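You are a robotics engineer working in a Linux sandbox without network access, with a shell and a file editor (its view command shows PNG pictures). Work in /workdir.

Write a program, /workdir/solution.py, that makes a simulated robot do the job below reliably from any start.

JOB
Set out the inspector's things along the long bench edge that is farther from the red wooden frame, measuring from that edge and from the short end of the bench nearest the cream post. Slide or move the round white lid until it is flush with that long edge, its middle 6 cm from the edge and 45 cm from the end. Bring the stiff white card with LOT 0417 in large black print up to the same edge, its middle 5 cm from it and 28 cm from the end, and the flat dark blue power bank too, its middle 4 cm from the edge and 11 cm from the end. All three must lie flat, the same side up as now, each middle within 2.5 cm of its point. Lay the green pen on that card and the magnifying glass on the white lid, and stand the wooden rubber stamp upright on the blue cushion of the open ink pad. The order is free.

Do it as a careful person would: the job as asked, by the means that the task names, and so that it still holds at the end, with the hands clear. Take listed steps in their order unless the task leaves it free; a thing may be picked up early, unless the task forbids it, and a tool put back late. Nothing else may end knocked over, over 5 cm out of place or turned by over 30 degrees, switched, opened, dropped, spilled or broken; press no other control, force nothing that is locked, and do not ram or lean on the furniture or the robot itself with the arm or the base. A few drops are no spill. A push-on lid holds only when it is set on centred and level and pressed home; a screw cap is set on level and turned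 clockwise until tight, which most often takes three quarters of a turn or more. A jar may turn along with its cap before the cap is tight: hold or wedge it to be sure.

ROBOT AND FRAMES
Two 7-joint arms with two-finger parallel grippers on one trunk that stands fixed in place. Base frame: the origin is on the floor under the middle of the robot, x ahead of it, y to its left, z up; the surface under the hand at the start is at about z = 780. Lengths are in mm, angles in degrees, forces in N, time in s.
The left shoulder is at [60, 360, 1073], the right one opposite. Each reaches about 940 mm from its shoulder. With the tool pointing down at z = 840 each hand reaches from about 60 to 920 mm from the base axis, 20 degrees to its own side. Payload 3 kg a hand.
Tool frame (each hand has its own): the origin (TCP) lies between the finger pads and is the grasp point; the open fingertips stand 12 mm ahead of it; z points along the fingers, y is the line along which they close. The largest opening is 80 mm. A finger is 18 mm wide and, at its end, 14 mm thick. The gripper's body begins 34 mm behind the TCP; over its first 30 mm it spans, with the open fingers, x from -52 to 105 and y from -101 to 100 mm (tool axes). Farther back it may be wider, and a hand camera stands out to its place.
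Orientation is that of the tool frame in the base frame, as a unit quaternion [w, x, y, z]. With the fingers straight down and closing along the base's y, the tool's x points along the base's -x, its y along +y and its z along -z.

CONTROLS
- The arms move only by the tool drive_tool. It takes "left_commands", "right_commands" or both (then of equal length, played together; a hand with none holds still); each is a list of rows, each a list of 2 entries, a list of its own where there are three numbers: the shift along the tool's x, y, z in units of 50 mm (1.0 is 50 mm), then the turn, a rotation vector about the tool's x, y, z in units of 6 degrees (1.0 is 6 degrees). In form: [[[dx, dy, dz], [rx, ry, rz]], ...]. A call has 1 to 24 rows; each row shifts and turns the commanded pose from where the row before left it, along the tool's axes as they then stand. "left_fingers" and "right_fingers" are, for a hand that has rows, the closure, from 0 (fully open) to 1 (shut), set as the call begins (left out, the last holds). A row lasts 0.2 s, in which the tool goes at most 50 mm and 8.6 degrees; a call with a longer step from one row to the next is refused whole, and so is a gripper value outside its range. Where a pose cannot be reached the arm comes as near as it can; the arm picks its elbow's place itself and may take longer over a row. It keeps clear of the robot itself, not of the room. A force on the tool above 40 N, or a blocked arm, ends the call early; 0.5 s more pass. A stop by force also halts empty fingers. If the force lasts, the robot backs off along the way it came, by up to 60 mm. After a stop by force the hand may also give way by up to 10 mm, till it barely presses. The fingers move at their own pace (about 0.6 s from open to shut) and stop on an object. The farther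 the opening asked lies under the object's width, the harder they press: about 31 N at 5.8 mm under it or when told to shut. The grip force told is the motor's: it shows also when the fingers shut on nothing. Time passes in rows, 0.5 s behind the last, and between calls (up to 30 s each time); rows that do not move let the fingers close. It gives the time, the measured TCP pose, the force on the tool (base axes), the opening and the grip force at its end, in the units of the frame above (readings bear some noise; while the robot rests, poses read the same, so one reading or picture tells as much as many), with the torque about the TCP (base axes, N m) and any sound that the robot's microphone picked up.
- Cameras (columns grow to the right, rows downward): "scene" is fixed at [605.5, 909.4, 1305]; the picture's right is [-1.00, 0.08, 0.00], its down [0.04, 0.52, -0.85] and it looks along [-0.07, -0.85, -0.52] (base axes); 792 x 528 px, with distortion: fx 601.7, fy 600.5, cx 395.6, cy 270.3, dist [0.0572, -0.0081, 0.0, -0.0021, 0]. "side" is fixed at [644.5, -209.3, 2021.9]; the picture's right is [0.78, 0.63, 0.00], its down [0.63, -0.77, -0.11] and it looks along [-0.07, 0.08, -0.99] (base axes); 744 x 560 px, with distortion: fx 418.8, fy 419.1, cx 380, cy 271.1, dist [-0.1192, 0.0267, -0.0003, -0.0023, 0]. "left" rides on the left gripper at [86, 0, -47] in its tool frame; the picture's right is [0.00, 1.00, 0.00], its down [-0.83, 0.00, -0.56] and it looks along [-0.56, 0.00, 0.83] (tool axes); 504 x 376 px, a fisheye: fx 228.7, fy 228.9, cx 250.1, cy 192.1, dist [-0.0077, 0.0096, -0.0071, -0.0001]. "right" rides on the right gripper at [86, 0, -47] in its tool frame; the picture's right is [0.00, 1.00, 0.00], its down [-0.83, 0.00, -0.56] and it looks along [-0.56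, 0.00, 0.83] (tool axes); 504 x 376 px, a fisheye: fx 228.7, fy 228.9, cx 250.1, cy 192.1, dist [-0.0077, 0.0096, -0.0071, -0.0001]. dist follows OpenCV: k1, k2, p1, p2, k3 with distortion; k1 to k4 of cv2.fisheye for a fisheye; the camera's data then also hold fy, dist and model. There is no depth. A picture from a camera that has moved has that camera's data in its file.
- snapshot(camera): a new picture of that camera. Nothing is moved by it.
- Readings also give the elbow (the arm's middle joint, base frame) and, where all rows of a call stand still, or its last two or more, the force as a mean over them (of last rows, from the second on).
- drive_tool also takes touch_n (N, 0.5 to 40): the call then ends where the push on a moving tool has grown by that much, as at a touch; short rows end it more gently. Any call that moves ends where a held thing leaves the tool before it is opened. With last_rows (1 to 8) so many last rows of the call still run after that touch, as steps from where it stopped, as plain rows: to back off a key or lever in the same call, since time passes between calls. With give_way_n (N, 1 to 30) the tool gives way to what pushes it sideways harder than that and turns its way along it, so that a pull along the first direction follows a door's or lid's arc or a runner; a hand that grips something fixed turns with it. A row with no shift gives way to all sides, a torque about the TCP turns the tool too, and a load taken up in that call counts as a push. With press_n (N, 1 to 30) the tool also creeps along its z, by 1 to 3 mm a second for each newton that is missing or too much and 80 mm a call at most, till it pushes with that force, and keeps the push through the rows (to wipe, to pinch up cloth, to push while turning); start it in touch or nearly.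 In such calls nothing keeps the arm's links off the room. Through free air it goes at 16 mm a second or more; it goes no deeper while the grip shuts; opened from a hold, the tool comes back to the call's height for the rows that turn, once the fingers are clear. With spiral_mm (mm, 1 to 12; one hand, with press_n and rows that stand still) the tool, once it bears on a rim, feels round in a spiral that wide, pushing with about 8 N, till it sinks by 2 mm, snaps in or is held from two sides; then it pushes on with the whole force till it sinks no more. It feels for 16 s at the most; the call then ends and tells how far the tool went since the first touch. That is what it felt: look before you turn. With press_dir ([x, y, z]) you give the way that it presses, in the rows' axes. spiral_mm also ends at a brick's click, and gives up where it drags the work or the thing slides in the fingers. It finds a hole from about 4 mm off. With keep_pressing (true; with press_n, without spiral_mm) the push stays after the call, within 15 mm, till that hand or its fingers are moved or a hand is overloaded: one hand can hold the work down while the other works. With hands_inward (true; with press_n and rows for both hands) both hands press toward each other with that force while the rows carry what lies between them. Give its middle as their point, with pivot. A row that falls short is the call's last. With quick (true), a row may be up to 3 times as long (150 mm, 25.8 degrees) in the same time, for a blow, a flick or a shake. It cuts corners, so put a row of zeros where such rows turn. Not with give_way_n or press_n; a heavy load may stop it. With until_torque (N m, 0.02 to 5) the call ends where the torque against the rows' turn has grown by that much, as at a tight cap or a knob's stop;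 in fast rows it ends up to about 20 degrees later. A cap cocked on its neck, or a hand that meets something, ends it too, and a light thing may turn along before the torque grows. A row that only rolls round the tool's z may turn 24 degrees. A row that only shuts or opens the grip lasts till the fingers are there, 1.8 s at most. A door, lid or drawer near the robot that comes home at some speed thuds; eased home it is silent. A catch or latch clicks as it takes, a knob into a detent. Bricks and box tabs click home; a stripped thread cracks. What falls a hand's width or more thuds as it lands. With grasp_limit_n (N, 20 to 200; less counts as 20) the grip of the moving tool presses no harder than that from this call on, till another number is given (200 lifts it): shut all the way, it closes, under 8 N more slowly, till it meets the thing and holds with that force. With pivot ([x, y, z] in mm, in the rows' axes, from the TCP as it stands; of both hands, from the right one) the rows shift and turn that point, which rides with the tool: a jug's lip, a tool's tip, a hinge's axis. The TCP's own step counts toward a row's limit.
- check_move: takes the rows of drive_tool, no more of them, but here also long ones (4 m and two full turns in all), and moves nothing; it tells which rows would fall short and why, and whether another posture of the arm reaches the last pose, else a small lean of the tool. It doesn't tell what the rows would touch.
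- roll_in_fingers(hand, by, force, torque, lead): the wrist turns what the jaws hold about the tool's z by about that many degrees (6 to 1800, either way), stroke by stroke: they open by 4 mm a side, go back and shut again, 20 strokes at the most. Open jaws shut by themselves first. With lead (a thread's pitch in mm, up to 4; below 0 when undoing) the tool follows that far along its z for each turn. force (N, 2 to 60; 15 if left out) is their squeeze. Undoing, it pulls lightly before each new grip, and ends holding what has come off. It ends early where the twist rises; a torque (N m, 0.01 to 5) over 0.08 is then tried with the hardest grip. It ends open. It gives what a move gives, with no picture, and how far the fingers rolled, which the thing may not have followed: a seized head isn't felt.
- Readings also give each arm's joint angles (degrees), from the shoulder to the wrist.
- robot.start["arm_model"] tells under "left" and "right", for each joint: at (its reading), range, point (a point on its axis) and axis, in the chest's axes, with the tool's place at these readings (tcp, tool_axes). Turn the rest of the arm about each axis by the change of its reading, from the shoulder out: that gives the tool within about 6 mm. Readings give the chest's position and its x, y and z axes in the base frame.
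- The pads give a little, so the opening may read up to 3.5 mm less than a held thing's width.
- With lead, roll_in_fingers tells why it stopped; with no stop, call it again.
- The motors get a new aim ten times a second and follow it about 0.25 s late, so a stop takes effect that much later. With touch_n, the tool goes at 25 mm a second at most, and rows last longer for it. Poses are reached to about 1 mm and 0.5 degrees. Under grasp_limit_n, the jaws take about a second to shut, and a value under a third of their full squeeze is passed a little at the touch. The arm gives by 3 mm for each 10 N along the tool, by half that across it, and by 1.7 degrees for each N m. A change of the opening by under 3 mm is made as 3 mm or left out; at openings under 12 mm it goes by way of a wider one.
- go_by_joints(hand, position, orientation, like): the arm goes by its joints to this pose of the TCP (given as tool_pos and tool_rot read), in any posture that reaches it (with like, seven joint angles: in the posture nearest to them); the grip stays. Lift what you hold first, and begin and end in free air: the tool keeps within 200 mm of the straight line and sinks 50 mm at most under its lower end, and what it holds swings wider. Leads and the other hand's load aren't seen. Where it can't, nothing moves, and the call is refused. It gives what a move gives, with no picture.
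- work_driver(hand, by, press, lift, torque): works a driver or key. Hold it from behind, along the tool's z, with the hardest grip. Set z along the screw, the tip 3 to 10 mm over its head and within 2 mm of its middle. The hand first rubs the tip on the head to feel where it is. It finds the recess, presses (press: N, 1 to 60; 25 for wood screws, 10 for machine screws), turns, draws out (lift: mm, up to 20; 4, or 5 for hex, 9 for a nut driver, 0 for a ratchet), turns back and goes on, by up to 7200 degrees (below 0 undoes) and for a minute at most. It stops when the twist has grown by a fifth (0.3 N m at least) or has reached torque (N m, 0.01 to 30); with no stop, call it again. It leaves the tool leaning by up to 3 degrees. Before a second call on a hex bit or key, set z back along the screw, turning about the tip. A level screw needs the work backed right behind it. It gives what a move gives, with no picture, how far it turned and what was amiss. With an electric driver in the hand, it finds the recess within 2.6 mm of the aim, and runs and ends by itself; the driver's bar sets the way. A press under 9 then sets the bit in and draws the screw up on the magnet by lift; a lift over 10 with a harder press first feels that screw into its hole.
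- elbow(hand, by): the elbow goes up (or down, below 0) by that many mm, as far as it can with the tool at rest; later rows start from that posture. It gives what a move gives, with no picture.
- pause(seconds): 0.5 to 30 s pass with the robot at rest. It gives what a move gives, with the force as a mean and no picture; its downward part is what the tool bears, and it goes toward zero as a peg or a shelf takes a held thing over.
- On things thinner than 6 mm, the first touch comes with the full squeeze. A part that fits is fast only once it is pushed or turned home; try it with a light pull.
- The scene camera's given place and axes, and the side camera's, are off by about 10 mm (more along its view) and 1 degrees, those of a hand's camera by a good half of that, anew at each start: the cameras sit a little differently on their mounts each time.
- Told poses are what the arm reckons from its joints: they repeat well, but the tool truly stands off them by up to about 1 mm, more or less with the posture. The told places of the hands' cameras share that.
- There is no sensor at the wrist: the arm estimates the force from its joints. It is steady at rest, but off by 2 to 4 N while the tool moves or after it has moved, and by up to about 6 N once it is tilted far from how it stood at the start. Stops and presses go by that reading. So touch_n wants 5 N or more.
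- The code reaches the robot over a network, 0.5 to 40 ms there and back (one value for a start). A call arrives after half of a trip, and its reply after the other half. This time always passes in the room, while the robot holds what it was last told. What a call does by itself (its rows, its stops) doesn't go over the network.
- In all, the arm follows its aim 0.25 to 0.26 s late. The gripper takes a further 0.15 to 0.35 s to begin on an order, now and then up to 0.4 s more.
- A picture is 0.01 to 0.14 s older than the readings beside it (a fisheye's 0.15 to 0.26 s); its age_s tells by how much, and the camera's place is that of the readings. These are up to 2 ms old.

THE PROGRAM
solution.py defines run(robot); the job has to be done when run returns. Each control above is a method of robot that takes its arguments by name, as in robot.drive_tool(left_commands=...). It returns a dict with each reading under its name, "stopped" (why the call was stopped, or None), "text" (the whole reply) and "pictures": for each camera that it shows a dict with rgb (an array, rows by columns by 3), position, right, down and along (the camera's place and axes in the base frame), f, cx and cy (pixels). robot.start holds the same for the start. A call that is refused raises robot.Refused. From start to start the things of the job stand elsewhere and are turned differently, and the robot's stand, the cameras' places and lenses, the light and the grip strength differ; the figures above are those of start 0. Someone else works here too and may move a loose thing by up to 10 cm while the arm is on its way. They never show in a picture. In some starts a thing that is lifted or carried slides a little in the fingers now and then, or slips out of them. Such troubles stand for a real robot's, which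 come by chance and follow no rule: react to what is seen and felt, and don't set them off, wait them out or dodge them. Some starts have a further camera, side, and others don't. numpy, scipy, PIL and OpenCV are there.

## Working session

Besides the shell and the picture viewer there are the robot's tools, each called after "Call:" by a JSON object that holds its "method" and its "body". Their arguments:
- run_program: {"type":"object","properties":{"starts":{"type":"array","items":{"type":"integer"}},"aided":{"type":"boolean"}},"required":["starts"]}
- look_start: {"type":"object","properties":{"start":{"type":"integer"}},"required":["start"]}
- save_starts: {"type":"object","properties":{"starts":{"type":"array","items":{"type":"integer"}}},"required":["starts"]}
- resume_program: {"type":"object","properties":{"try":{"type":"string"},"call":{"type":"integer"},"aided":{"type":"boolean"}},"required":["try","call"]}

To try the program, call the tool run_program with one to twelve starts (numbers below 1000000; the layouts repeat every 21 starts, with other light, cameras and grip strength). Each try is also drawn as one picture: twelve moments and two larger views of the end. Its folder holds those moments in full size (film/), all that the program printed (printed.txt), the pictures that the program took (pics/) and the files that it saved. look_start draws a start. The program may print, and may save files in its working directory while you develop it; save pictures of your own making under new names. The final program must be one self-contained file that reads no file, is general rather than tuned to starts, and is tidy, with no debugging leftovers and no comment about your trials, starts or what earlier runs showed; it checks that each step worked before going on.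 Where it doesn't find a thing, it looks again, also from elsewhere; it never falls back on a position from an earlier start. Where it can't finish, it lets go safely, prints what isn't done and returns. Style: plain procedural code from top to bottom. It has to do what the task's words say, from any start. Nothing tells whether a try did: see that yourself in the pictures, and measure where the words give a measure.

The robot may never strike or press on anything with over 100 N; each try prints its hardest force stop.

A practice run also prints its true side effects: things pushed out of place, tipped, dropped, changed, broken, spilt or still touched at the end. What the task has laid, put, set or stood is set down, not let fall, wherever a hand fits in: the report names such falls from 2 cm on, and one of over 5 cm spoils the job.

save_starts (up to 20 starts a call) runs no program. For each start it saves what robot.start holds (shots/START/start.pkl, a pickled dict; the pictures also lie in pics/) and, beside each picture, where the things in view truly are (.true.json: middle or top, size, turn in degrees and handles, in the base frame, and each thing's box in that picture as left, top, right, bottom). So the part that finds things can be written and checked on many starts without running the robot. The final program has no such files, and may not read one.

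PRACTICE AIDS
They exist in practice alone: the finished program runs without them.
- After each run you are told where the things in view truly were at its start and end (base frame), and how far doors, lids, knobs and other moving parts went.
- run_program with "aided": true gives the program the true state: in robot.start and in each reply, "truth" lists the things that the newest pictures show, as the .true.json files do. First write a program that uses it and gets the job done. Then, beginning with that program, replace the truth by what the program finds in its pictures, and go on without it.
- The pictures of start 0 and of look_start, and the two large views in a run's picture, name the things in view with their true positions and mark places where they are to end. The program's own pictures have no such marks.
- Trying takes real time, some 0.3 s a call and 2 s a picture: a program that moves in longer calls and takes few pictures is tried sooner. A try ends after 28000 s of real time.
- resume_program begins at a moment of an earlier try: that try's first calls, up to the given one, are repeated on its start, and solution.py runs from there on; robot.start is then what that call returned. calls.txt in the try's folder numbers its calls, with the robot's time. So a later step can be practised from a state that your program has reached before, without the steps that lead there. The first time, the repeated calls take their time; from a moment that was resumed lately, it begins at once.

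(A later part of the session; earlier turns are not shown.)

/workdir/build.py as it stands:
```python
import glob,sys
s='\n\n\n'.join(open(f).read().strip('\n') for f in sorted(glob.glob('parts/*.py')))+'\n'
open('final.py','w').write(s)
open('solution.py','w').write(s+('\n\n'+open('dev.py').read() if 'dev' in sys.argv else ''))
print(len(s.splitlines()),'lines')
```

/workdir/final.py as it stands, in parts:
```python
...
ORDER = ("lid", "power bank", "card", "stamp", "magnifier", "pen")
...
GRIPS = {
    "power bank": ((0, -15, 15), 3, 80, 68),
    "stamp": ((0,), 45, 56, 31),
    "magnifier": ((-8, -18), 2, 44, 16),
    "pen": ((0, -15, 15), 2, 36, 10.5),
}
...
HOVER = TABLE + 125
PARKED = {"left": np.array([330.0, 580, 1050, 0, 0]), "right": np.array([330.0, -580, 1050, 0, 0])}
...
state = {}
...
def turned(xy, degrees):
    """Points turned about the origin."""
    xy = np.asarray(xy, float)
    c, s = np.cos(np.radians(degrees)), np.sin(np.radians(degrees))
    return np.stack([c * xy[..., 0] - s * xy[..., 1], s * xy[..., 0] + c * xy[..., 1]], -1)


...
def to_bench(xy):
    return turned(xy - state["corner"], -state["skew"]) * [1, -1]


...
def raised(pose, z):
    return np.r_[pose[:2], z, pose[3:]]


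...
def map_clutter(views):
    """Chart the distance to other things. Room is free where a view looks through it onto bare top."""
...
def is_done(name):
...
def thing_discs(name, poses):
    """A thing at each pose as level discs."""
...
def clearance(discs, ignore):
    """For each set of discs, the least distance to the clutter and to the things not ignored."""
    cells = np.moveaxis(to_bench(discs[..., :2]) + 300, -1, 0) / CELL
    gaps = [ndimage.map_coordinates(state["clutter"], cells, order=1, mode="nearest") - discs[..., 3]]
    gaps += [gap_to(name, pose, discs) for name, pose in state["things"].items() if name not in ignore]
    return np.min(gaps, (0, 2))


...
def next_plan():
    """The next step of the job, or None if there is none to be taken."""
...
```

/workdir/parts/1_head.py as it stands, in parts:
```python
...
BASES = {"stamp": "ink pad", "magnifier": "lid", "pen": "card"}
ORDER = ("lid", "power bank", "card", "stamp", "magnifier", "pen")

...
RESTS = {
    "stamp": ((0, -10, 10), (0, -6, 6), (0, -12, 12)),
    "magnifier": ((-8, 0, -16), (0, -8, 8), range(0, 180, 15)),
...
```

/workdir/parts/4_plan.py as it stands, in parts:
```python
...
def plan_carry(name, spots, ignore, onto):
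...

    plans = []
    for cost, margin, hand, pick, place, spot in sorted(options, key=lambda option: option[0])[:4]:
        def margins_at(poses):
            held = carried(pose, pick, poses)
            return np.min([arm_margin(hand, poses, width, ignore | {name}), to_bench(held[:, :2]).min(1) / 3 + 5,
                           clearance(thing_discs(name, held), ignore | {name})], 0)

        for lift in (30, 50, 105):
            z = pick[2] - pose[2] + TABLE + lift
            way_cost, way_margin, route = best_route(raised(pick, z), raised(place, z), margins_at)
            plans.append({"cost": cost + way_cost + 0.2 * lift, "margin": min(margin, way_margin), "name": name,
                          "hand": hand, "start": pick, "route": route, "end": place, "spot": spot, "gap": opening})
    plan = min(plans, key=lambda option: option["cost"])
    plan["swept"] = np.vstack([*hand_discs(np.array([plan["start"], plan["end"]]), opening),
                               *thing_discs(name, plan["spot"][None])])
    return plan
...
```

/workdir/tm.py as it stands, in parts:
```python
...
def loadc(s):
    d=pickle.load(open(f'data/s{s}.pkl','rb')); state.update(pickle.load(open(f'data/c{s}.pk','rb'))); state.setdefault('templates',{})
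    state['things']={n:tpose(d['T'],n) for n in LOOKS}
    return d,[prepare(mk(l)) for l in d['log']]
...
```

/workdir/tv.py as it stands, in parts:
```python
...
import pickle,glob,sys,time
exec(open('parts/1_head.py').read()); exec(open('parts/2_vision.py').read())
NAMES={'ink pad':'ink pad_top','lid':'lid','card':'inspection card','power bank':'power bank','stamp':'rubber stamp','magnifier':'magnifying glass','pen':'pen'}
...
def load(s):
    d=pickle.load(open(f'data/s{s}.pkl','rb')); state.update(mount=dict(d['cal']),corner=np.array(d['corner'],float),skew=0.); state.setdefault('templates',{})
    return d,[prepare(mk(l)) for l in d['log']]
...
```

```bash
cd /workdir && cat summ.py && python3 - <<'E'
import json,glob,pickle,numpy as np
NAMES={'ink pad':'ink pad_top','lid':'lid','card':'inspection card','power bank':'power bank','stamp':'rubber stamp','magnifier':'magnifying glass','pen':'pen'}
L={}
for s in range(40):
    T={}
    for f in glob.glob(f'shots/{s}/pics/*.true.json'):
        j=json.load(open(f)); j=j if isinstance(j,list) else j.get('things',j)
        for t in j: T[t['name']+('_top' if 'top' in t else '')]=t
    e=L.setdefault(s%21,{}); 
    for k,t in T.items(): e.setdefault(k,t)
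out={}
for s,T in L.items():
    b=T['bare bench strip_top']['top']; miss=[n for n in NAMES if NAMES[n] not in T]
    if miss: print(s,miss)
    out[s]=dict(corner=np.array([b[0]-130,b[1]+620.]),things={n:np.array([*T[k].get('centre',T[k].get('top'))[:2],780,T[k]['yaw']],float) for n,k in NAMES.items() if k in T})
pickle.dump(out,open('layouts.pk','wb'))
E
cat > dry.py <<'E'
import os; os.environ['OMP_NUM_THREADS']=os.environ['OPENBLAS_NUM_THREADS']='1'
import pickle,sys,time,numpy as np
import final as F
from final import *
np.set_printoptions(suppress=True,precision=0,linewidth=200)
L=pickle.load(open('layouts.pk','rb'))
if not os.path.exists('clutter.pk'):
    import tm; d,V=tm.loadc(2); tm.map_clutter([v for v in V if v['tag'] in('first','survey')]); pickle.dump(tm.state['clutter'],open('clutter.pk','wb'))
C=pickle.load(open('clutter.pk','rb'))
H={}
F.hand_pose=lambda h:H[h]
def sim(a):
    s,seed=a
    state.update(corner=L[s]['corner'],skew=0.,things={n:p.copy() for n,p in L[s]['things'].items()},clutter=C,working=None,sliding=None,tries=dict.fromkeys(ORDER,0))
    H.update(PARKED); out=[]; t0=time.time(); note=''
    if seed:
        rng=np.random.default_rng(seed*100+s)
        while True:
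            n=rng.choice(ORDER); a=rng.uniform(0,360); p=state['things'][n]+np.r_[turned((rng.uniform(40,100),0),a),0,0]
            if clearance(thing_discs(n,p[None]),{n})[0]>3 and to_bench(p[:2]).min()>30: state['things'][n]=p; note=f'[{n}->{to_bench(p[:2])}]'; break
    worst=99
    for k in range(45):
        p=next_plan()
        if not p: break
        n=p['name']; state['tries'][n]+=1; state['working']=p['hand']; H[p['hand']]=raised(p['end'],HOVER); state['things'][n]=p['spot'].copy(); state['sliding']=None if n in GRIPS else n; worst=min(worst,p['margin'])
        if n in GRIPS: out.append(f"{n[:3]}.{p['hand'][0]} m{p['margin']:.0f} y{p['start'][3]:.0f}>{p['end'][3]:.0f} t{p['start'][4]:.0f} h{p['route'][0][2]-p['start'][2]:.0f}"+('' if is_done(n) else f" ASIDE{to_bench(p['spot'][:2])}"))
        else: out.append(f"{n[0]}{p['hand'][0]}{p['margin']:.0f}")
    undone=[n for n in ORDER if not is_done(n)]
    return (f'{s:2d} {note} {time.time()-t0:.0f}s worst {worst:.0f} '+(f'UNDONE {undone} ' if undone else '')+' | '.join(out)), bool(undone) or worst<4
if __name__=='__main__':
    import multiprocessing as mp
    seeds=eval(sys.argv[1]); ss=list(map(int,sys.argv[2:])) or range(21)
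    R=mp.Pool(2).map(sim,[(s,seed) for seed in seeds for s in ss],1)
    for r,bad in R:
        if bad or len(R)<=21: print(r)
    print(sum(b for _,b in R),'bad of',len(R))
E
python3 dry.py [0]
```

```text
import pickle,json,glob,sys,os
import numpy as np
for s in range(int(sys.argv[1]),int(sys.argv[2])):
    d=pickle.load(open(f'shots/{s}/start.pkl','rb'))
    T={}
    for f in glob.glob(f'shots/{s}/pics/*.true.json'):
        for t in json.load(open(f))['things']:
            T[t['name']+('_top' if 'top' in t else '')]=t
    print('---',s,list(d['pictures']),'L',d['left_tool_pos'],'R',d['right_tool_pos'],d['chest position'], 'scene',d['pictures']['scene']['position'])
    print('   '+' | '.join(f"{k[:9]} {[int(x) for x in t.get('centre',t.get('top'))]} {int(t['yaw'])}" for k,t in sorted(T.items()) if 'pin' not in k))
 0  11s worst 4 UNDONE ['stamp'] ll15 | ll15 | ll27 | pow.l m4 y-90>-90 t0 h30 | cl11 | cl43 | sta.r m12 y31>-27 t-25 h30 ASIDE[228. 569.] | sta.r m12 y-27>-27 t-25 h16 ASIDE[228. 569.] | sta.r m12 y-27>-27 t-25 h16 ASIDE[228. 569.] | sta.r m12 y-27>-27 t-25 h16 ASIDE[228. 569.] | sta.r m12 y-27>-27 t-25 h16 ASIDE[228. 569.] | sta.r m12 y-27>-27 t-25 h16 ASIDE[228. 569.] | sta.r m12 y-27>-27 t-25 h16 ASIDE[228. 569.] | sta.r m12 y-27>-27 t-25 h16 ASIDE[228. 569.] | sta.r m12 y-27>-27 t-25 h16 ASIDE[228. 569.] | sta.r m12 y-27>-27 t-25 h16 ASIDE[228. 569.] | sta.r m12 y-27>-27 t-25 h16 ASIDE[228. 569.] | sta.r m12 y-27>-27 t-25 h16 ASIDE[228. 569.] | sta.r m12 y-27>-27 t-25 h16 ASIDE[228. 569.] | sta.r m12 y-27>-27 t-25 h16 ASIDE[228. 569.] | sta.r m12 y-27>-27 t-25 h16 ASIDE[228. 569.] | sta.r m12 y-27>-27 t-25 h16 ASIDE[228. 569.] | sta.r m12 y-27>-27 t-25 h16 ASIDE[228. 569.] | sta.r m12 y-27>-27 t-25 h16 ASIDE[228. 569.] | sta.r m12 y-27>-27 t-25 h16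 ASIDE[228. 569.] | sta.r m12 y-27>-27 t-25 h16 ASIDE[228. 569.] | sta.r m12 y-27>-27 t-25 h16 ASIDE[228. 569.] | sta.r m12 y-27>-27 t-25 h16 ASIDE[228. 569.] | sta.r m12 y-27>-27 t-25 h16 ASIDE[228. 569.] | sta.r m12 y-27>-27 t-25 h16 ASIDE[228. 569.] | mag.r m24 y65>60 t0 h30 | pen.l m22 y-107>-90 t0 h50
 1  2s worst 14 lr17 | lr41 | lr41 | cl40 | pow.l m14 y-90>-90 t0 h30 | cl21 | cl42 | sta.r m19 y17>-25 t-15 h30 | mag.r m26 y22>75 t0 h30 | pen.r m20 y60>90 t0 h50
 2  19s worst 7 UNDONE ['stamp'] ll15 | ll15 | ll27 | sta.r m12 y74>-27 t-25 h30 ASIDE[228. 569.] | sta.r m12 y-27>-27 t-25 h16 ASIDE[228. 569.] | sta.r m12 y-27>-27 t-25 h16 ASIDE[228. 569.] | sta.r m12 y-27>-27 t-25 h16 ASIDE[228. 569.] | sta.r m12 y-27>-27 t-25 h16 ASIDE[228. 569.] | sta.r m12 y-27>-27 t-25 h16 ASIDE[228. 569.] | sta.r m12 y-27>-27 t-25 h16 ASIDE[228. 569.] | sta.r m12 y-27>-27 t-25 h16 ASIDE[228. 569.] | sta.r m12 y-27>-27 t-25 h16 ASIDE[228. 569.] | sta.r m12 y-27>-27 t-25 h16 ASIDE[228. 569.] | sta.r m12 y-27>-27 t-25 h16 ASIDE[228. 569.] | sta.r m12 y-27>-27 t-25 h16 ASIDE[228. 569.] | sta.r m12 y-27>-27 t-25 h16 ASIDE[228. 569.] | sta.r m12 y-27>-27 t-25 h16 ASIDE[228. 569.] | sta.r m12 y-27>-27 t-25 h16 ASIDE[228. 569.] | sta.r m12 y-27>-27 t-25 h16 ASIDE[228. 569.] | sta.r m12 y-27>-27 t-25 h16 ASIDE[228. 569.] | sta.r m12 y-27>-27 t-25 h16 ASIDE[228. 569.] | sta.r m12 y-27>-27 t-25 h16 ASIDE[228. 569.] | sta.r m12 y-27>-27 t-25 h16 ASIDE[228. 569.] | sta.r m12 y-27>-27 t-25 h16 ASIDE[228. 569.] | sta.r m12 y-27>-27 t-25 h16 ASIDE[228. 569.] | sta.r m12 y-27>-27 t-25 h16 ASIDE[228. 569.] | sta.r m12 y-27>-27 t-25 h16 ASIDE[228. 569.] | mag.r m24 y19>60 t0 h30 | pow.l m7 y-90>-90 t0 h30 ASIDE[120. 100.] | cl9 | pow.l m18 y-90>-90 t0 h30 | cl25 | pen.r m15 y-21>90 t-8 h50
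 3  10s worst 7 UNDONE ['stamp'] lr15 | lr15 | lr27 | pow.l m7 y-90>-90 t0 h30 | cl19 | cl9 | cl9 | cl28 | cl36 | sta.l m12 y-8>-27 t-25 h30 ASIDE[228. 569.] | sta.l m12 y-27>-27 t-25 h16 ASIDE[228. 569.] | sta.l m12 y-27>-27 t-25 h16 ASIDE[228. 569.] | sta.l m12 y-27>-27 t-25 h16 ASIDE[228. 569.] | sta.l m12 y-27>-27 t-25 h16 ASIDE[228. 569.] | sta.l m12 y-27>-27 t-25 h16 ASIDE[228. 569.] | sta.l m12 y-27>-27 t-25 h16 ASIDE[228. 569.] | sta.l m12 y-27>-27 t-25 h16 ASIDE[228. 569.] | sta.l m12 y-27>-27 t-25 h16 ASIDE[228. 569.] | sta.l m12 y-27>-27 t-25 h16 ASIDE[228. 569.] | sta.l m12 y-27>-27 t-25 h16 ASIDE[228. 569.] | sta.l m12 y-27>-27 t-25 h16 ASIDE[228. 569.] | sta.l m12 y-27>-27 t-25 h16 ASIDE[228. 569.] | sta.l m12 y-27>-27 t-25 h16 ASIDE[228. 569.] | sta.l m12 y-27>-27 t-25 h16 ASIDE[228. 569.] | sta.l m12 y-27>-27 t-25 h16 ASIDE[228. 569.] | sta.l m12 y-27>-27 t-25 h16 ASIDE[228. 569.] | sta.l m12 y-27>-27 t-25 h16 ASIDE[228. 569.] | sta.l m12 y-27>-27 t-25 h16 ASIDE[228. 569.] | sta.l m12 y-27>-27 t-25 h16 ASIDE[228. 569.] | sta.l m12 y-27>-27 t-25 h16 ASIDE[228. 569.] | sta.l m12 y-27>-27 t-25 h16 ASIDE[228. 569.] | sta.l m12 y-27>-27 t-25 h16 ASIDE[228. 569.] | sta.l m12 y-27>-27 t-25 h16 ASIDE[228. 569.] | mag.r m20 y-32>75 t0 h30 | pen.r m18 y109>90 t0 h50
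 4  2s worst 15 lr17 | lr38 | lr42 | pow.l m18 y-90>-90 t0 h30 | cl21 | cl34 | cl34 | cl36 | sta.r m34 y6>53 t0 h30 | mag.r m15 y90>105 t0 h30 | pen.r m15 y115>100 t0 h50
 5  11s worst 10 UNDONE ['stamp'] lr15 | lr15 | lr27 | cl10 | cl38 | pow.l m18 y-90>-90 t0 h30 | cl25 | sta.r m12 y-32>-27 t-25 h30 ASIDE[228. 569.] | sta.r m12 y-27>-27 t-25 h16 ASIDE[228. 569.] | sta.r m12 y-27>-27 t-25 h16 ASIDE[228. 569.] | sta.r m12 y-27>-27 t-25 h16 ASIDE[228. 569.] | sta.r m12 y-27>-27 t-25 h16 ASIDE[228. 569.] | sta.r m12 y-27>-27 t-25 h16 ASIDE[228. 569.] | sta.r m12 y-27>-27 t-25 h16 ASIDE[228. 569.] | sta.r m12 y-27>-27 t-25 h16 ASIDE[228. 569.] | sta.r m12 y-27>-27 t-25 h16 ASIDE[228. 569.] | sta.r m12 y-27>-27 t-25 h16 ASIDE[228. 569.] | sta.r m12 y-27>-27 t-25 h16 ASIDE[228. 569.] | sta.r m12 y-27>-27 t-25 h16 ASIDE[228. 569.] | sta.r m12 y-27>-27 t-25 h16 ASIDE[228. 569.] | sta.r m12 y-27>-27 t-25 h16 ASIDE[228. 569.] | sta.r m12 y-27>-27 t-25 h16 ASIDE[228. 569.] | sta.r m12 y-27>-27 t-25 h16 ASIDE[228. 569.] | sta.r m12 y-27>-27 t-25 h16 ASIDE[228. 569.] | sta.r m12 y-27>-27 t-25 h16 ASIDE[228. 569.] | sta.r m12 y-27>-27 t-25 h16 ASIDE[228. 569.] | sta.r m12 y-27>-27 t-25 h16 ASIDE[228. 569.] | sta.r m12 y-27>-27 t-25 h16 ASIDE[228. 569.] | sta.r m12 y-27>-27 t-25 h16 ASIDE[228. 569.] | sta.r m12 y-27>-27 t-25 h16 ASIDE[228. 569.] | sta.r m12 y-27>-27 t-25 h16 ASIDE[228. 569.] | mag.r m26 y132>105 t0 h30 | pen.r m16 y3>90 t0 h50
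 6  10s worst 10 UNDONE ['stamp'] lr15 | lr15 | lr27 | pow.l m18 y-90>-90 t0 h30 | cl10 | cl23 | cl17 | cl28 | cl36 | sta.r m12 y56>-27 t-25 h30 ASIDE[228. 569.] | sta.r m12 y-27>-27 t-25 h16 ASIDE[228. 569.] | sta.r m12 y-27>-27 t-25 h16 ASIDE[228. 569.] | sta.r m12 y-27>-27 t-25 h16 ASIDE[228. 569.] | sta.r m12 y-27>-27 t-25 h16 ASIDE[228. 569.] | sta.r m12 y-27>-27 t-25 h16 ASIDE[228. 569.] | sta.r m12 y-27>-27 t-25 h16 ASIDE[228. 569.] | sta.r m12 y-27>-27 t-25 h16 ASIDE[228. 569.] | sta.r m12 y-27>-27 t-25 h16 ASIDE[228. 569.] | sta.r m12 y-27>-27 t-25 h16 ASIDE[228. 569.] | sta.r m12 y-27>-27 t-25 h16 ASIDE[228. 569.] | sta.r m12 y-27>-27 t-25 h16 ASIDE[228. 569.] | sta.r m12 y-27>-27 t-25 h16 ASIDE[228. 569.] | sta.r m12 y-27>-27 t-25 h16 ASIDE[228. 569.] | sta.r m12 y-27>-27 t-25 h16 ASIDE[228. 569.] | sta.r m12 y-27>-27 t-25 h16 ASIDE[228. 569.] | sta.r m12 y-27>-27 t-25 h16 ASIDE[228. 569.] | sta.r m12 y-27>-27 t-25 h16 ASIDE[228. 569.] | sta.r m12 y-27>-27 t-25 h16 ASIDE[228. 569.] | sta.r m12 y-27>-27 t-25 h16 ASIDE[228. 569.] | sta.r m12 y-27>-27 t-25 h16 ASIDE[228. 569.] | sta.r m12 y-27>-27 t-25 h16 ASIDE[228. 569.] | sta.r m12 y-27>-27 t-25 h16 ASIDE[228. 569.] | sta.r m12 y-27>-27 t-25 h16 ASIDE[228. 569.] | mag.r m16 y143>90 t0 h30 | pen.r m17 y73>80 t0 h50
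 7  2s worst 12 lr12 | lr18 | lr21 | lr23 | cl42 | pow.l m14 y-90>-90 t0 h30 | cl21 | cl42 | sta.r m20 y-49>27 t0 h30 | mag.r m15 y56>75 t0 h30 | pen.r m19 y41>90 t0 h50
 8  10s worst 12 UNDONE ['stamp'] lr15 | lr15 | lr27 | cl47 | cl46 | pow.l m18 y-90>-90 t0 h30 | sta.l m12 y-39>33 t-25 h30 ASIDE[228. 569.] | sta.l m12 y-27>-27 t-25 h16 ASIDE[228. 569.] | sta.l m12 y-27>-27 t-25 h16 ASIDE[228. 569.] | sta.l m12 y-27>-27 t-25 h16 ASIDE[228. 569.] | sta.l m12 y-27>-27 t-25 h16 ASIDE[228. 569.] | sta.l m12 y-27>-27 t-25 h16 ASIDE[228. 569.] | sta.l m12 y-27>-27 t-25 h16 ASIDE[228. 569.] | sta.l m12 y-27>-27 t-25 h16 ASIDE[228. 569.] | sta.l m12 y-27>-27 t-25 h16 ASIDE[228. 569.] | sta.l m12 y-27>-27 t-25 h16 ASIDE[228. 569.] | sta.l m12 y-27>-27 t-25 h16 ASIDE[228. 569.] | sta.l m12 y-27>-27 t-25 h16 ASIDE[228. 569.] | sta.l m12 y-27>-27 t-25 h16 ASIDE[228. 569.] | sta.l m12 y-27>-27 t-25 h16 ASIDE[228. 569.] | sta.l m12 y-27>-27 t-25 h16 ASIDE[228. 569.] | sta.l m12 y-27>-27 t-25 h16 ASIDE[228. 569.] | sta.l m12 y-27>-27 t-25 h16 ASIDE[228. 569.] | sta.l m12 y-27>-27 t-25 h16 ASIDE[228. 569.] | sta.l m12 y-27>-27 t-25 h16 ASIDE[228. 569.] | sta.l m12 y-27>-27 t-25 h16 ASIDE[228. 569.] | sta.l m12 y-27>-27 t-25 h16 ASIDE[228. 569.] | sta.l m12 y-27>-27 t-25 h16 ASIDE[228. 569.] | sta.l m12 y-27>-27 t-25 h16 ASIDE[228. 569.] | sta.l m12 y-27>-27 t-25 h16 ASIDE[228. 569.] | mag.r m20 y57>60 t0 h30 | pen.r m20 y-15>90 t0 h50
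 9  2s worst 9 lr11 | lr11 | lr17 | cl41 | pow.l m16 y-90>-90 t0 h30 | cl24 | sta.r m21 y-4>-35 t0 h30 | mag.r m12 y-51>60 t0 h30 | pen.l m9 y-90>-90 t12 h105
10  10s worst 12 UNDONE ['stamp'] lr15 | lr15 | lr27 | cl45 | cl38 | pow.l m18 y-90>-90 t0 h30 | cl26 | sta.l m12 y11>-27 t-25 h30 ASIDE[228. 569.] | sta.l m12 y-27>-27 t-25 h16 ASIDE[228. 569.] | sta.l m12 y-27>-27 t-25 h16 ASIDE[228. 569.] | sta.l m12 y-27>-27 t-25 h16 ASIDE[228. 569.] | sta.l m12 y-27>-27 t-25 h16 ASIDE[228. 569.] | sta.l m12 y-27>-27 t-25 h16 ASIDE[228. 569.] | sta.l m12 y-27>-27 t-25 h16 ASIDE[228. 569.] | sta.l m12 y-27>-27 t-25 h16 ASIDE[228. 569.] | sta.l m12 y-27>-27 t-25 h16 ASIDE[228. 569.] | sta.l m12 y-27>-27 t-25 h16 ASIDE[228. 569.] | sta.l m12 y-27>-27 t-25 h16 ASIDE[228. 569.] | sta.l m12 y-27>-27 t-25 h16 ASIDE[228. 569.] | sta.l m12 y-27>-27 t-25 h16 ASIDE[228. 569.] | sta.l m12 y-27>-27 t-25 h16 ASIDE[228. 569.] | sta.l m12 y-27>-27 t-25 h16 ASIDE[228. 569.] | sta.l m12 y-27>-27 t-25 h16 ASIDE[228. 569.] | sta.l m12 y-27>-27 t-25 h16 ASIDE[228. 569.] | sta.l m12 y-27>-27 t-25 h16 ASIDE[228. 569.] | sta.l m12 y-27>-27 t-25 h16 ASIDE[228. 569.] | sta.l m12 y-27>-27 t-25 h16 ASIDE[228. 569.] | sta.l m12 y-27>-27 t-25 h16 ASIDE[228. 569.] | sta.l m12 y-27>-27 t-25 h16 ASIDE[228. 569.] | sta.l m12 y-27>-27 t-25 h16 ASIDE[228. 569.] | sta.l m12 y-27>-27 t-25 h16 ASIDE[228. 569.] | mag.r m17 y18>75 t0 h30 | pen.r m21 y8>90 t0 h50
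11  2s worst 9 lr9 | lr9 | lr9 | lr9 | cl38 | cl38 | pow.l m18 y-90>-90 t0 h30 | sta.r m22 y9>-4 t0 h30 | mag.r m17 y88>75 t0 h50 | pen.r m14 y91>90 t0 h50
12  2s worst 4 lr17 | lr22 | lr24 | cl47 | pow.l m4 y-90>-90 t0 h30 | cl13 | cl46 | sta.l m16 y-95>-19 t-15 h30 | mag.r m24 y43>60 t0 h30 | pen.r m18 y90>90 t0 h50
13  2s worst 16 lr17 | lr34 | lr34 | cl42 | pow.l m18 y-90>-90 t0 h30 | cl25 | sta.r m16 y58>-11 t-8 h30 | mag.r m24 y3>60 t0 h30 | pen.r m22 y77>90 t0 h50
14  2s worst 13 lr17 | lr37 | lr43 | cl42 | pow.l m18 y-90>-90 t0 h30 | sta.r m23 y19>-27 t0 h30 | mag.r m17 y98>105 t0 h50 | pen.r m13 y90>100 t0 h50
15  2s worst 6 ll20 | ll38 | ll38 | cl46 | pow.l m6 y-90>-90 t0 h30 | cl13 | cl46 | sta.r m19 y5>25 t0 h30 | mag.r m19 y102>105 t0 h30 | pen.l m21 y-126>-70 t0 h50
16  10s worst 12 UNDONE ['stamp'] lr15 | lr15 | lr27 | pow.l m18 y-90>-90 t0 h30 | cl14 | cl23 | cl17 | cl22 | cl35 | sta.l m12 y-66>-27 t-25 h30 ASIDE[228. 569.] | sta.l m12 y-27>-27 t-25 h16 ASIDE[228. 569.] | sta.l m12 y-27>-27 t-25 h16 ASIDE[228. 569.] | sta.l m12 y-27>-27 t-25 h16 ASIDE[228. 569.] | sta.l m12 y-27>-27 t-25 h16 ASIDE[228. 569.] | sta.l m12 y-27>-27 t-25 h16 ASIDE[228. 569.] | sta.l m12 y-27>-27 t-25 h16 ASIDE[228. 569.] | sta.l m12 y-27>-27 t-25 h16 ASIDE[228. 569.] | sta.l m12 y-27>-27 t-25 h16 ASIDE[228. 569.] | sta.l m12 y-27>-27 t-25 h16 ASIDE[228. 569.] | sta.l m12 y-27>-27 t-25 h16 ASIDE[228. 569.] | sta.l m12 y-27>-27 t-25 h16 ASIDE[228. 569.] | sta.l m12 y-27>-27 t-25 h16 ASIDE[228. 569.] | sta.l m12 y-27>-27 t-25 h16 ASIDE[228. 569.] | sta.l m12 y-27>-27 t-25 h16 ASIDE[228. 569.] | sta.l m12 y-27>-27 t-25 h16 ASIDE[228. 569.] | sta.l m12 y-27>-27 t-25 h16 ASIDE[228. 569.] | sta.l m12 y-27>-27 t-25 h16 ASIDE[228. 569.] | sta.l m12 y-27>-27 t-25 h16 ASIDE[228. 569.] |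 sta.l m12 y-27>-27 t-25 h16 ASIDE[228. 569.] | sta.l m12 y-27>-27 t-25 h16 ASIDE[228. 569.] | sta.l m12 y-27>-27 t-25 h16 ASIDE[228. 569.] | sta.l m12 y-27>-27 t-25 h16 ASIDE[228. 569.] | sta.l m12 y-27>-27 t-25 h16 ASIDE[228. 569.] | mag.r m18 y138>105 t0 h30 | pen.r m15 y-12>80 t0 h50
17  10s worst 12 UNDONE ['stamp'] lr15 | lr15 | lr27 | cr18 | pow.l m18 y-90>-90 t0 h30 | sta.l m12 y20>-27 t-25 h30 ASIDE[228. 569.] | sta.l m12 y-27>-27 t-25 h16 ASIDE[228. 569.] | sta.l m12 y-27>-27 t-25 h16 ASIDE[228. 569.] | sta.l m12 y-27>-27 t-25 h16 ASIDE[228. 569.] | sta.l m12 y-27>-27 t-25 h16 ASIDE[228. 569.] | sta.l m12 y-27>-27 t-25 h16 ASIDE[228. 569.] | sta.l m12 y-27>-27 t-25 h16 ASIDE[228. 569.] | sta.l m12 y-27>-27 t-25 h16 ASIDE[228. 569.] | sta.l m12 y-27>-27 t-25 h16 ASIDE[228. 569.] | sta.l m12 y-27>-27 t-25 h16 ASIDE[228. 569.] | sta.l m12 y-27>-27 t-25 h16 ASIDE[228. 569.] | sta.l m12 y-27>-27 t-25 h16 ASIDE[228. 569.] | sta.l m12 y-27>-27 t-25 h16 ASIDE[228. 569.] | sta.l m12 y-27>-27 t-25 h16 ASIDE[228. 569.] | sta.l m12 y-27>-27 t-25 h16 ASIDE[228. 569.] | sta.l m12 y-27>-27 t-25 h16 ASIDE[228. 569.] | sta.l m12 y-27>-27 t-25 h16 ASIDE[228. 569.] | sta.l m12 y-27>-27 t-25 h16 ASIDE[228. 569.] | sta.l m12 y-27>-27 t-25 h16 ASIDE[228. 569.] | sta.l m12 y-27>-27 t-25 h16 ASIDE[228. 569.] | sta.l m12 y-27>-27 t-25 h16 ASIDE[228. 569.] | sta.l m12 y-27>-27 t-25 h16 ASIDE[228. 569.] | sta.l m12 y-27>-27 t-25 h16 ASIDE[228. 569.] | sta.l m12 y-27>-27 t-25 h16 ASIDE[228. 569.] | mag.r m24 y7>60 t0 h30 | pen.r m16 y90>90 t0 h50
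18  10s worst 12 UNDONE ['stamp'] lr15 | lr15 | lr16 | cl45 | cl42 | pow.l m18 y-90>-90 t0 h30 | sta.l m12 y-115>-27 t-25 h30 ASIDE[228. 569.] | sta.l m12 y-27>-27 t-25 h16 ASIDE[228. 569.] | sta.l m12 y-27>-27 t-25 h16 ASIDE[228. 569.] | sta.l m12 y-27>-27 t-25 h16 ASIDE[228. 569.] | sta.l m12 y-27>-27 t-25 h16 ASIDE[228. 569.] | sta.l m12 y-27>-27 t-25 h16 ASIDE[228. 569.] | sta.l m12 y-27>-27 t-25 h16 ASIDE[228. 569.] | sta.l m12 y-27>-27 t-25 h16 ASIDE[228. 569.] | sta.l m12 y-27>-27 t-25 h16 ASIDE[228. 569.] | sta.l m12 y-27>-27 t-25 h16 ASIDE[228. 569.] | sta.l m12 y-27>-27 t-25 h16 ASIDE[228. 569.] | sta.l m12 y-27>-27 t-25 h16 ASIDE[228. 569.] | sta.l m12 y-27>-27 t-25 h16 ASIDE[228. 569.] | sta.l m12 y-27>-27 t-25 h16 ASIDE[228. 569.] | sta.l m12 y-27>-27 t-25 h16 ASIDE[228. 569.] | sta.l m12 y-27>-27 t-25 h16 ASIDE[228. 569.] | sta.l m12 y-27>-27 t-25 h16 ASIDE[228. 569.] | sta.l m12 y-27>-27 t-25 h16 ASIDE[228. 569.] | sta.l m12 y-27>-27 t-25 h16 ASIDE[228. 569.] | sta.l m12 y-27>-27 t-25 h16 ASIDE[228. 569.] | sta.l m12 y-27>-27 t-25 h16 ASIDE[228. 569.] | sta.l m12 y-27>-27 t-25 h16 ASIDE[228. 569.] | sta.l m12 y-27>-27 t-25 h16 ASIDE[228. 569.] | sta.l m12 y-27>-27 t-25 h16 ASIDE[228. 569.] | mag.r m20 y6>75 t0 h30 | pen.r m17 y22>90 t0 h50
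19  10s worst 12 UNDONE ['stamp'] ll15 | ll15 | ll27 | cl45 | pow.l m17 y-90>-90 t0 h30 | cl24 | sta.l m12 y-11>-27 t-25 h30 ASIDE[228. 569.] | sta.l m12 y-27>-27 t-25 h16 ASIDE[228. 569.] | sta.l m12 y-27>-27 t-25 h16 ASIDE[228. 569.] | sta.l m12 y-27>-27 t-25 h16 ASIDE[228. 569.] | sta.l m12 y-27>-27 t-25 h16 ASIDE[228. 569.] | sta.l m12 y-27>-27 t-25 h16 ASIDE[228. 569.] | sta.l m12 y-27>-27 t-25 h16 ASIDE[228. 569.] | sta.l m12 y-27>-27 t-25 h16 ASIDE[228. 569.] | sta.l m12 y-27>-27 t-25 h16 ASIDE[228. 569.] | sta.l m12 y-27>-27 t-25 h16 ASIDE[228. 569.] | sta.l m12 y-27>-27 t-25 h16 ASIDE[228. 569.] | sta.l m12 y-27>-27 t-25 h16 ASIDE[228. 569.] | sta.l m12 y-27>-27 t-25 h16 ASIDE[228. 569.] | sta.l m12 y-27>-27 t-25 h16 ASIDE[228. 569.] | sta.l m12 y-27>-27 t-25 h16 ASIDE[228. 569.] | sta.l m12 y-27>-27 t-25 h16 ASIDE[228. 569.] | sta.l m12 y-27>-27 t-25 h16 ASIDE[228. 569.] | sta.l m12 y-27>-27 t-25 h16 ASIDE[228. 569.] | sta.l m12 y-27>-27 t-25 h16 ASIDE[228. 569.] | sta.l m12 y-27>-27 t-25 h16 ASIDE[228. 569.] | sta.l m12 y-27>-27 t-25 h16 ASIDE[228. 569.] | sta.l m12 y-27>-27 t-25 h16 ASIDE[228. 569.] | sta.l m12 y-27>-27 t-25 h16 ASIDE[228. 569.] | sta.l m12 y-27>-27 t-25 h16 ASIDE[228. 569.] | mag.r m24 y145>105 t0 h30 | pen.r m15 y12>90 t-8 h50
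20  2s worst 17 lr17 | lr19 | lr24 | pow.l m18 y-90>-90 t0 h30 | cl33 | cl35 | cl36 | sta.r m29 y17>-14 t0 h30 | mag.r m17 y-22>60 t0 h30 | pen.r m18 y46>90 t0 h50
11 bad of 21
```

```bash
cd /workdir && python3 - <<'E'
import re
s=open('parts/1_head.py').read()
s=s.replace('"card", "stamp", "magnifier", "pen")','"card", "pen", "magnifier", "stamp")')
s=s.replace('"stamp": ((0, -10, 10), (0, -6, 6), (0, -12, 12))','"stamp": ((0, -6, 6), (0, -4, 4), (0, -5, 5))')
open('parts/1_head.py','w').write(s)
s=open('parts/4_plan.py').read()
s=s.replace('(30, 50, 105)','(30, 38, 50, 105)')
open('parts/4_plan.py','w').write(s)
s=open('dry.py').read()
s=s.replace("print(r)","print(r[:260])").replace("""else: out.append(f"{n[0]}{p['hand'][0]}{p['margin']:.0f}")""","""elif p['margin']<8: out.append(f"{n[0]}{p['hand'][0]}{p['margin']:.0f}")""")
open('dry.py','w').write(s)
E
python3 build.py dev; python3 dry.py [0]
```

```text
1011 lines
 0  2s worst 4 pow.l m4 y-90>-90 t0 h30 | pen.l m22 y-107>-90 t0 h30 | mag.r m24 y65>60 t0 h30 | sta.r m8 y16>-30 t-25 h30
 1  2s worst 14 pow.l m14 y-90>-90 t0 h30 | pen.l m22 y-120>-90 t0 h30 | mag.r m20 y22>75 t0 h30 | sta.r m15 y62>20 t0 h30
 2  4s worst 7 mag.r m24 y19>60 t0 h30 | sta.r m8 y59>-30 t-25 h30 | pow.l m7 y-90>-90 t0 h30 ASIDE[120. 100.] | pow.l m18 y-90>-90 t0 h30 | pen.r m15 y-21>90 t-8 h38
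 3  3s worst 7 pow.l m7 y-90>-90 t0 h30 | mag.r m26 y-32>75 t0 h105 | sta.r m8 y37>30 t-25 h30 | pen.r m20 y109>90 t0 h38
 4  2s worst 17 pow.l m18 y-90>-90 t0 h30 | pen.l m22 y-65>-90 t0 h30 | mag.r m17 y90>75 t0 h30 | sta.r m34 y6>53 t0 h30
 5  3s worst 8 pow.l m18 y-90>-90 t0 h30 | pen.l m22 y3>-90 t0 h30 | mag.r m16 y132>105 t0 h30 | sta.r m8 y13>30 t-25 h30
 6  2s worst 8 pow.l m18 y-90>-90 t0 h30 | pen.l m15 y-107>-90 t-8 h30 | mag.r m16 y-37>75 t0 h30 | sta.r m8 y41>-30 t-25 h30
 7  2s worst 12 pow.l m14 y-90>-90 t0 h30 | pen.r m22 y41>90 t0 h30 | mag.r m19 y56>75 t0 h30 | sta.r m20 y-49>27 t0 h30
 8  3s worst 8 pow.l m18 y-90>-90 t0 h30 | pen.l m20 y-15>-90 t0 h30 | mag.r m23 y57>75 t0 h30 | sta.l m8 y-54>30 t-25 h30
 9  2s worst 11 pow.l m16 y-90>-90 t0 h30 | pen.l m18 y-90>-90 t0 h30 | mag.r m24 y-51>60 t0 h30 | sta.r m34 y56>25 t0 h30
10  3s worst 8 pow.l m18 y-90>-90 t0 h30 | pen.r m22 y8>90 t0 h30 | mag.r m21 y18>75 t0 h30 | sta.r m8 y-4>-30 t-25 h30
11  2s worst 9 pow.l m18 y-90>-90 t0 h30 | pen.l m14 y-89>-90 t0 h30 | mag.l m17 y-92>-105 t0 h30 | sta.r m22 y9>-4 t0 h30
12  2s worst 4 pow.l m4 y-90>-90 t0 h30 | pen.l m18 y-90>-90 t0 h30 | mag.r m19 y43>60 t0 h30 | sta.l m16 y-50>26 t-15 h30
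13  2s worst 16 pow.l m18 y-90>-90 t0 h30 | pen.l m22 y-103>-90 t0 h30 | mag.r m24 y3>60 t0 h30 | sta.r m16 y58>-11 t-8 h30
14  2s worst 13 pow.l m18 y-90>-90 t0 h30 | pen.l m13 y-90>-90 t0 h30 | mag.r m17 y98>120 t0 h30 | sta.r m23 y19>-27 t0 h30
15  2s worst 6 pow.l m6 y-90>-90 t0 h30 | pen.l m22 y-126>-90 t0 h30 | mag.r m24 y102>120 t0 h30 | sta.r m19 y5>25 t0 h30
16  2s worst 8 pow.l m18 y-90>-90 t0 h30 | pen.l m15 y-192>-90 t24 h30 | mag.r m8 y138>75 t0 h38 | sta.r m8 y-21>30 t-25 h30
17  2s worst 8 pow.l m18 y-90>-90 t0 h30 | pen.l m16 y-90>-90 t0 h30 | mag.r m24 y7>60 t0 h30 | sta.r m8 y5>-30 t-25 h30
18  2s worst 8 pow.l m18 y-90>-90 t0 h30 | pen.r m15 y22>90 t-8 h50 | mag.r m18 y6>45 t0 h105 | sta.r m8 y50>-30 t-25 h30
19  2s worst 8 pow.l m17 y-90>-90 t0 h30 | pen.r m12 y12>90 t-8 h50 | mag.r m16 y145>105 t0 h105 | sta.r m8 y34>30 t-25 h30
20  2s worst 17 pow.l m18 y-90>-90 t0 h30 | pen.l m22 y-134>-90 t0 h30 | mag.r m24 y-22>60 t0 h30 | sta.r m29 y17>-14 t0 h30
0 bad of 21
```

Call:
{"method": "run_program", "body": {"starts": [0], "aided": true}}

```text
start 0: the program ran to its end; ended at 352 s after 160 calls; force stops 0; side effects: none; picture: runs/012_start0/film.png
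truly, at the start (base frame, mm): lid middle [750.0, 90.0, 785.0], turned 90.0 degrees; bare bench strip top [680.0, -120.0, 780.0], turned 90.0 degrees; inspection card middle [650.0, 262.0, 780.0], turned 90.0 degrees; power bank middle [792.0, 408.0, 787.0], turned 90.0 degrees; pen middle [605.0, -119.0, 785.0], turned -107.0 degrees; magnifying glass middle [644.0, -377.0, 789.0], turned 65.0 degrees; rubber stamp middle [780.0, -305.0, 819.0], turned -44.0 degrees; ink pad top [786.0, -60.0, 794.0], turned 90.0 degrees; ink pad middle [750.0, -60.0, 788.0], turned 90.0 degrees; green-slip bag middle [885.0, -53.0, 895.0], turned 90.0 degrees; steel bowl middle [930.0, -260.0, 809.0], turned 90.0 degrees; rejected pin middle [930.0, -258.0, 788.0], turned -85.0 degrees; rejected pin middle [944.0, -263.0, 788.0], turned 98.0 degrees
truly, at the end (base frame, mm): lid middle [612.0, 51.0, 785.0], turned 91.0 degrees; bare bench strip top [680.0, -120.0, 780.0], turned 90.0 degrees; inspection card middle [603.0, 219.0, 780.0], turned 91.0 degrees; power bank middle [592.0, 389.0, 787.0], turned 89.0 degrees; pen middle [602.0, 220.0, 786.0], turned -89.0 degrees; magnifying glass middle [608.0, 42.0, 798.0], turned 60.0 degrees; rubber stamp middle [775.0, -59.0, 833.0], turned -89.0 degrees; ink pad top [786.0, -60.0, 794.0], turned 90.0 degrees
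truly, parts that move: fan rotor turns from 0 (shut) to 360 (open) degrees: -0 at the start, -0 to -0 on the way, -0 at the end
All six things are set out.
calls 160 time 351.6 tries [7, 4, 4, 2, 4, 2] searches 2
```

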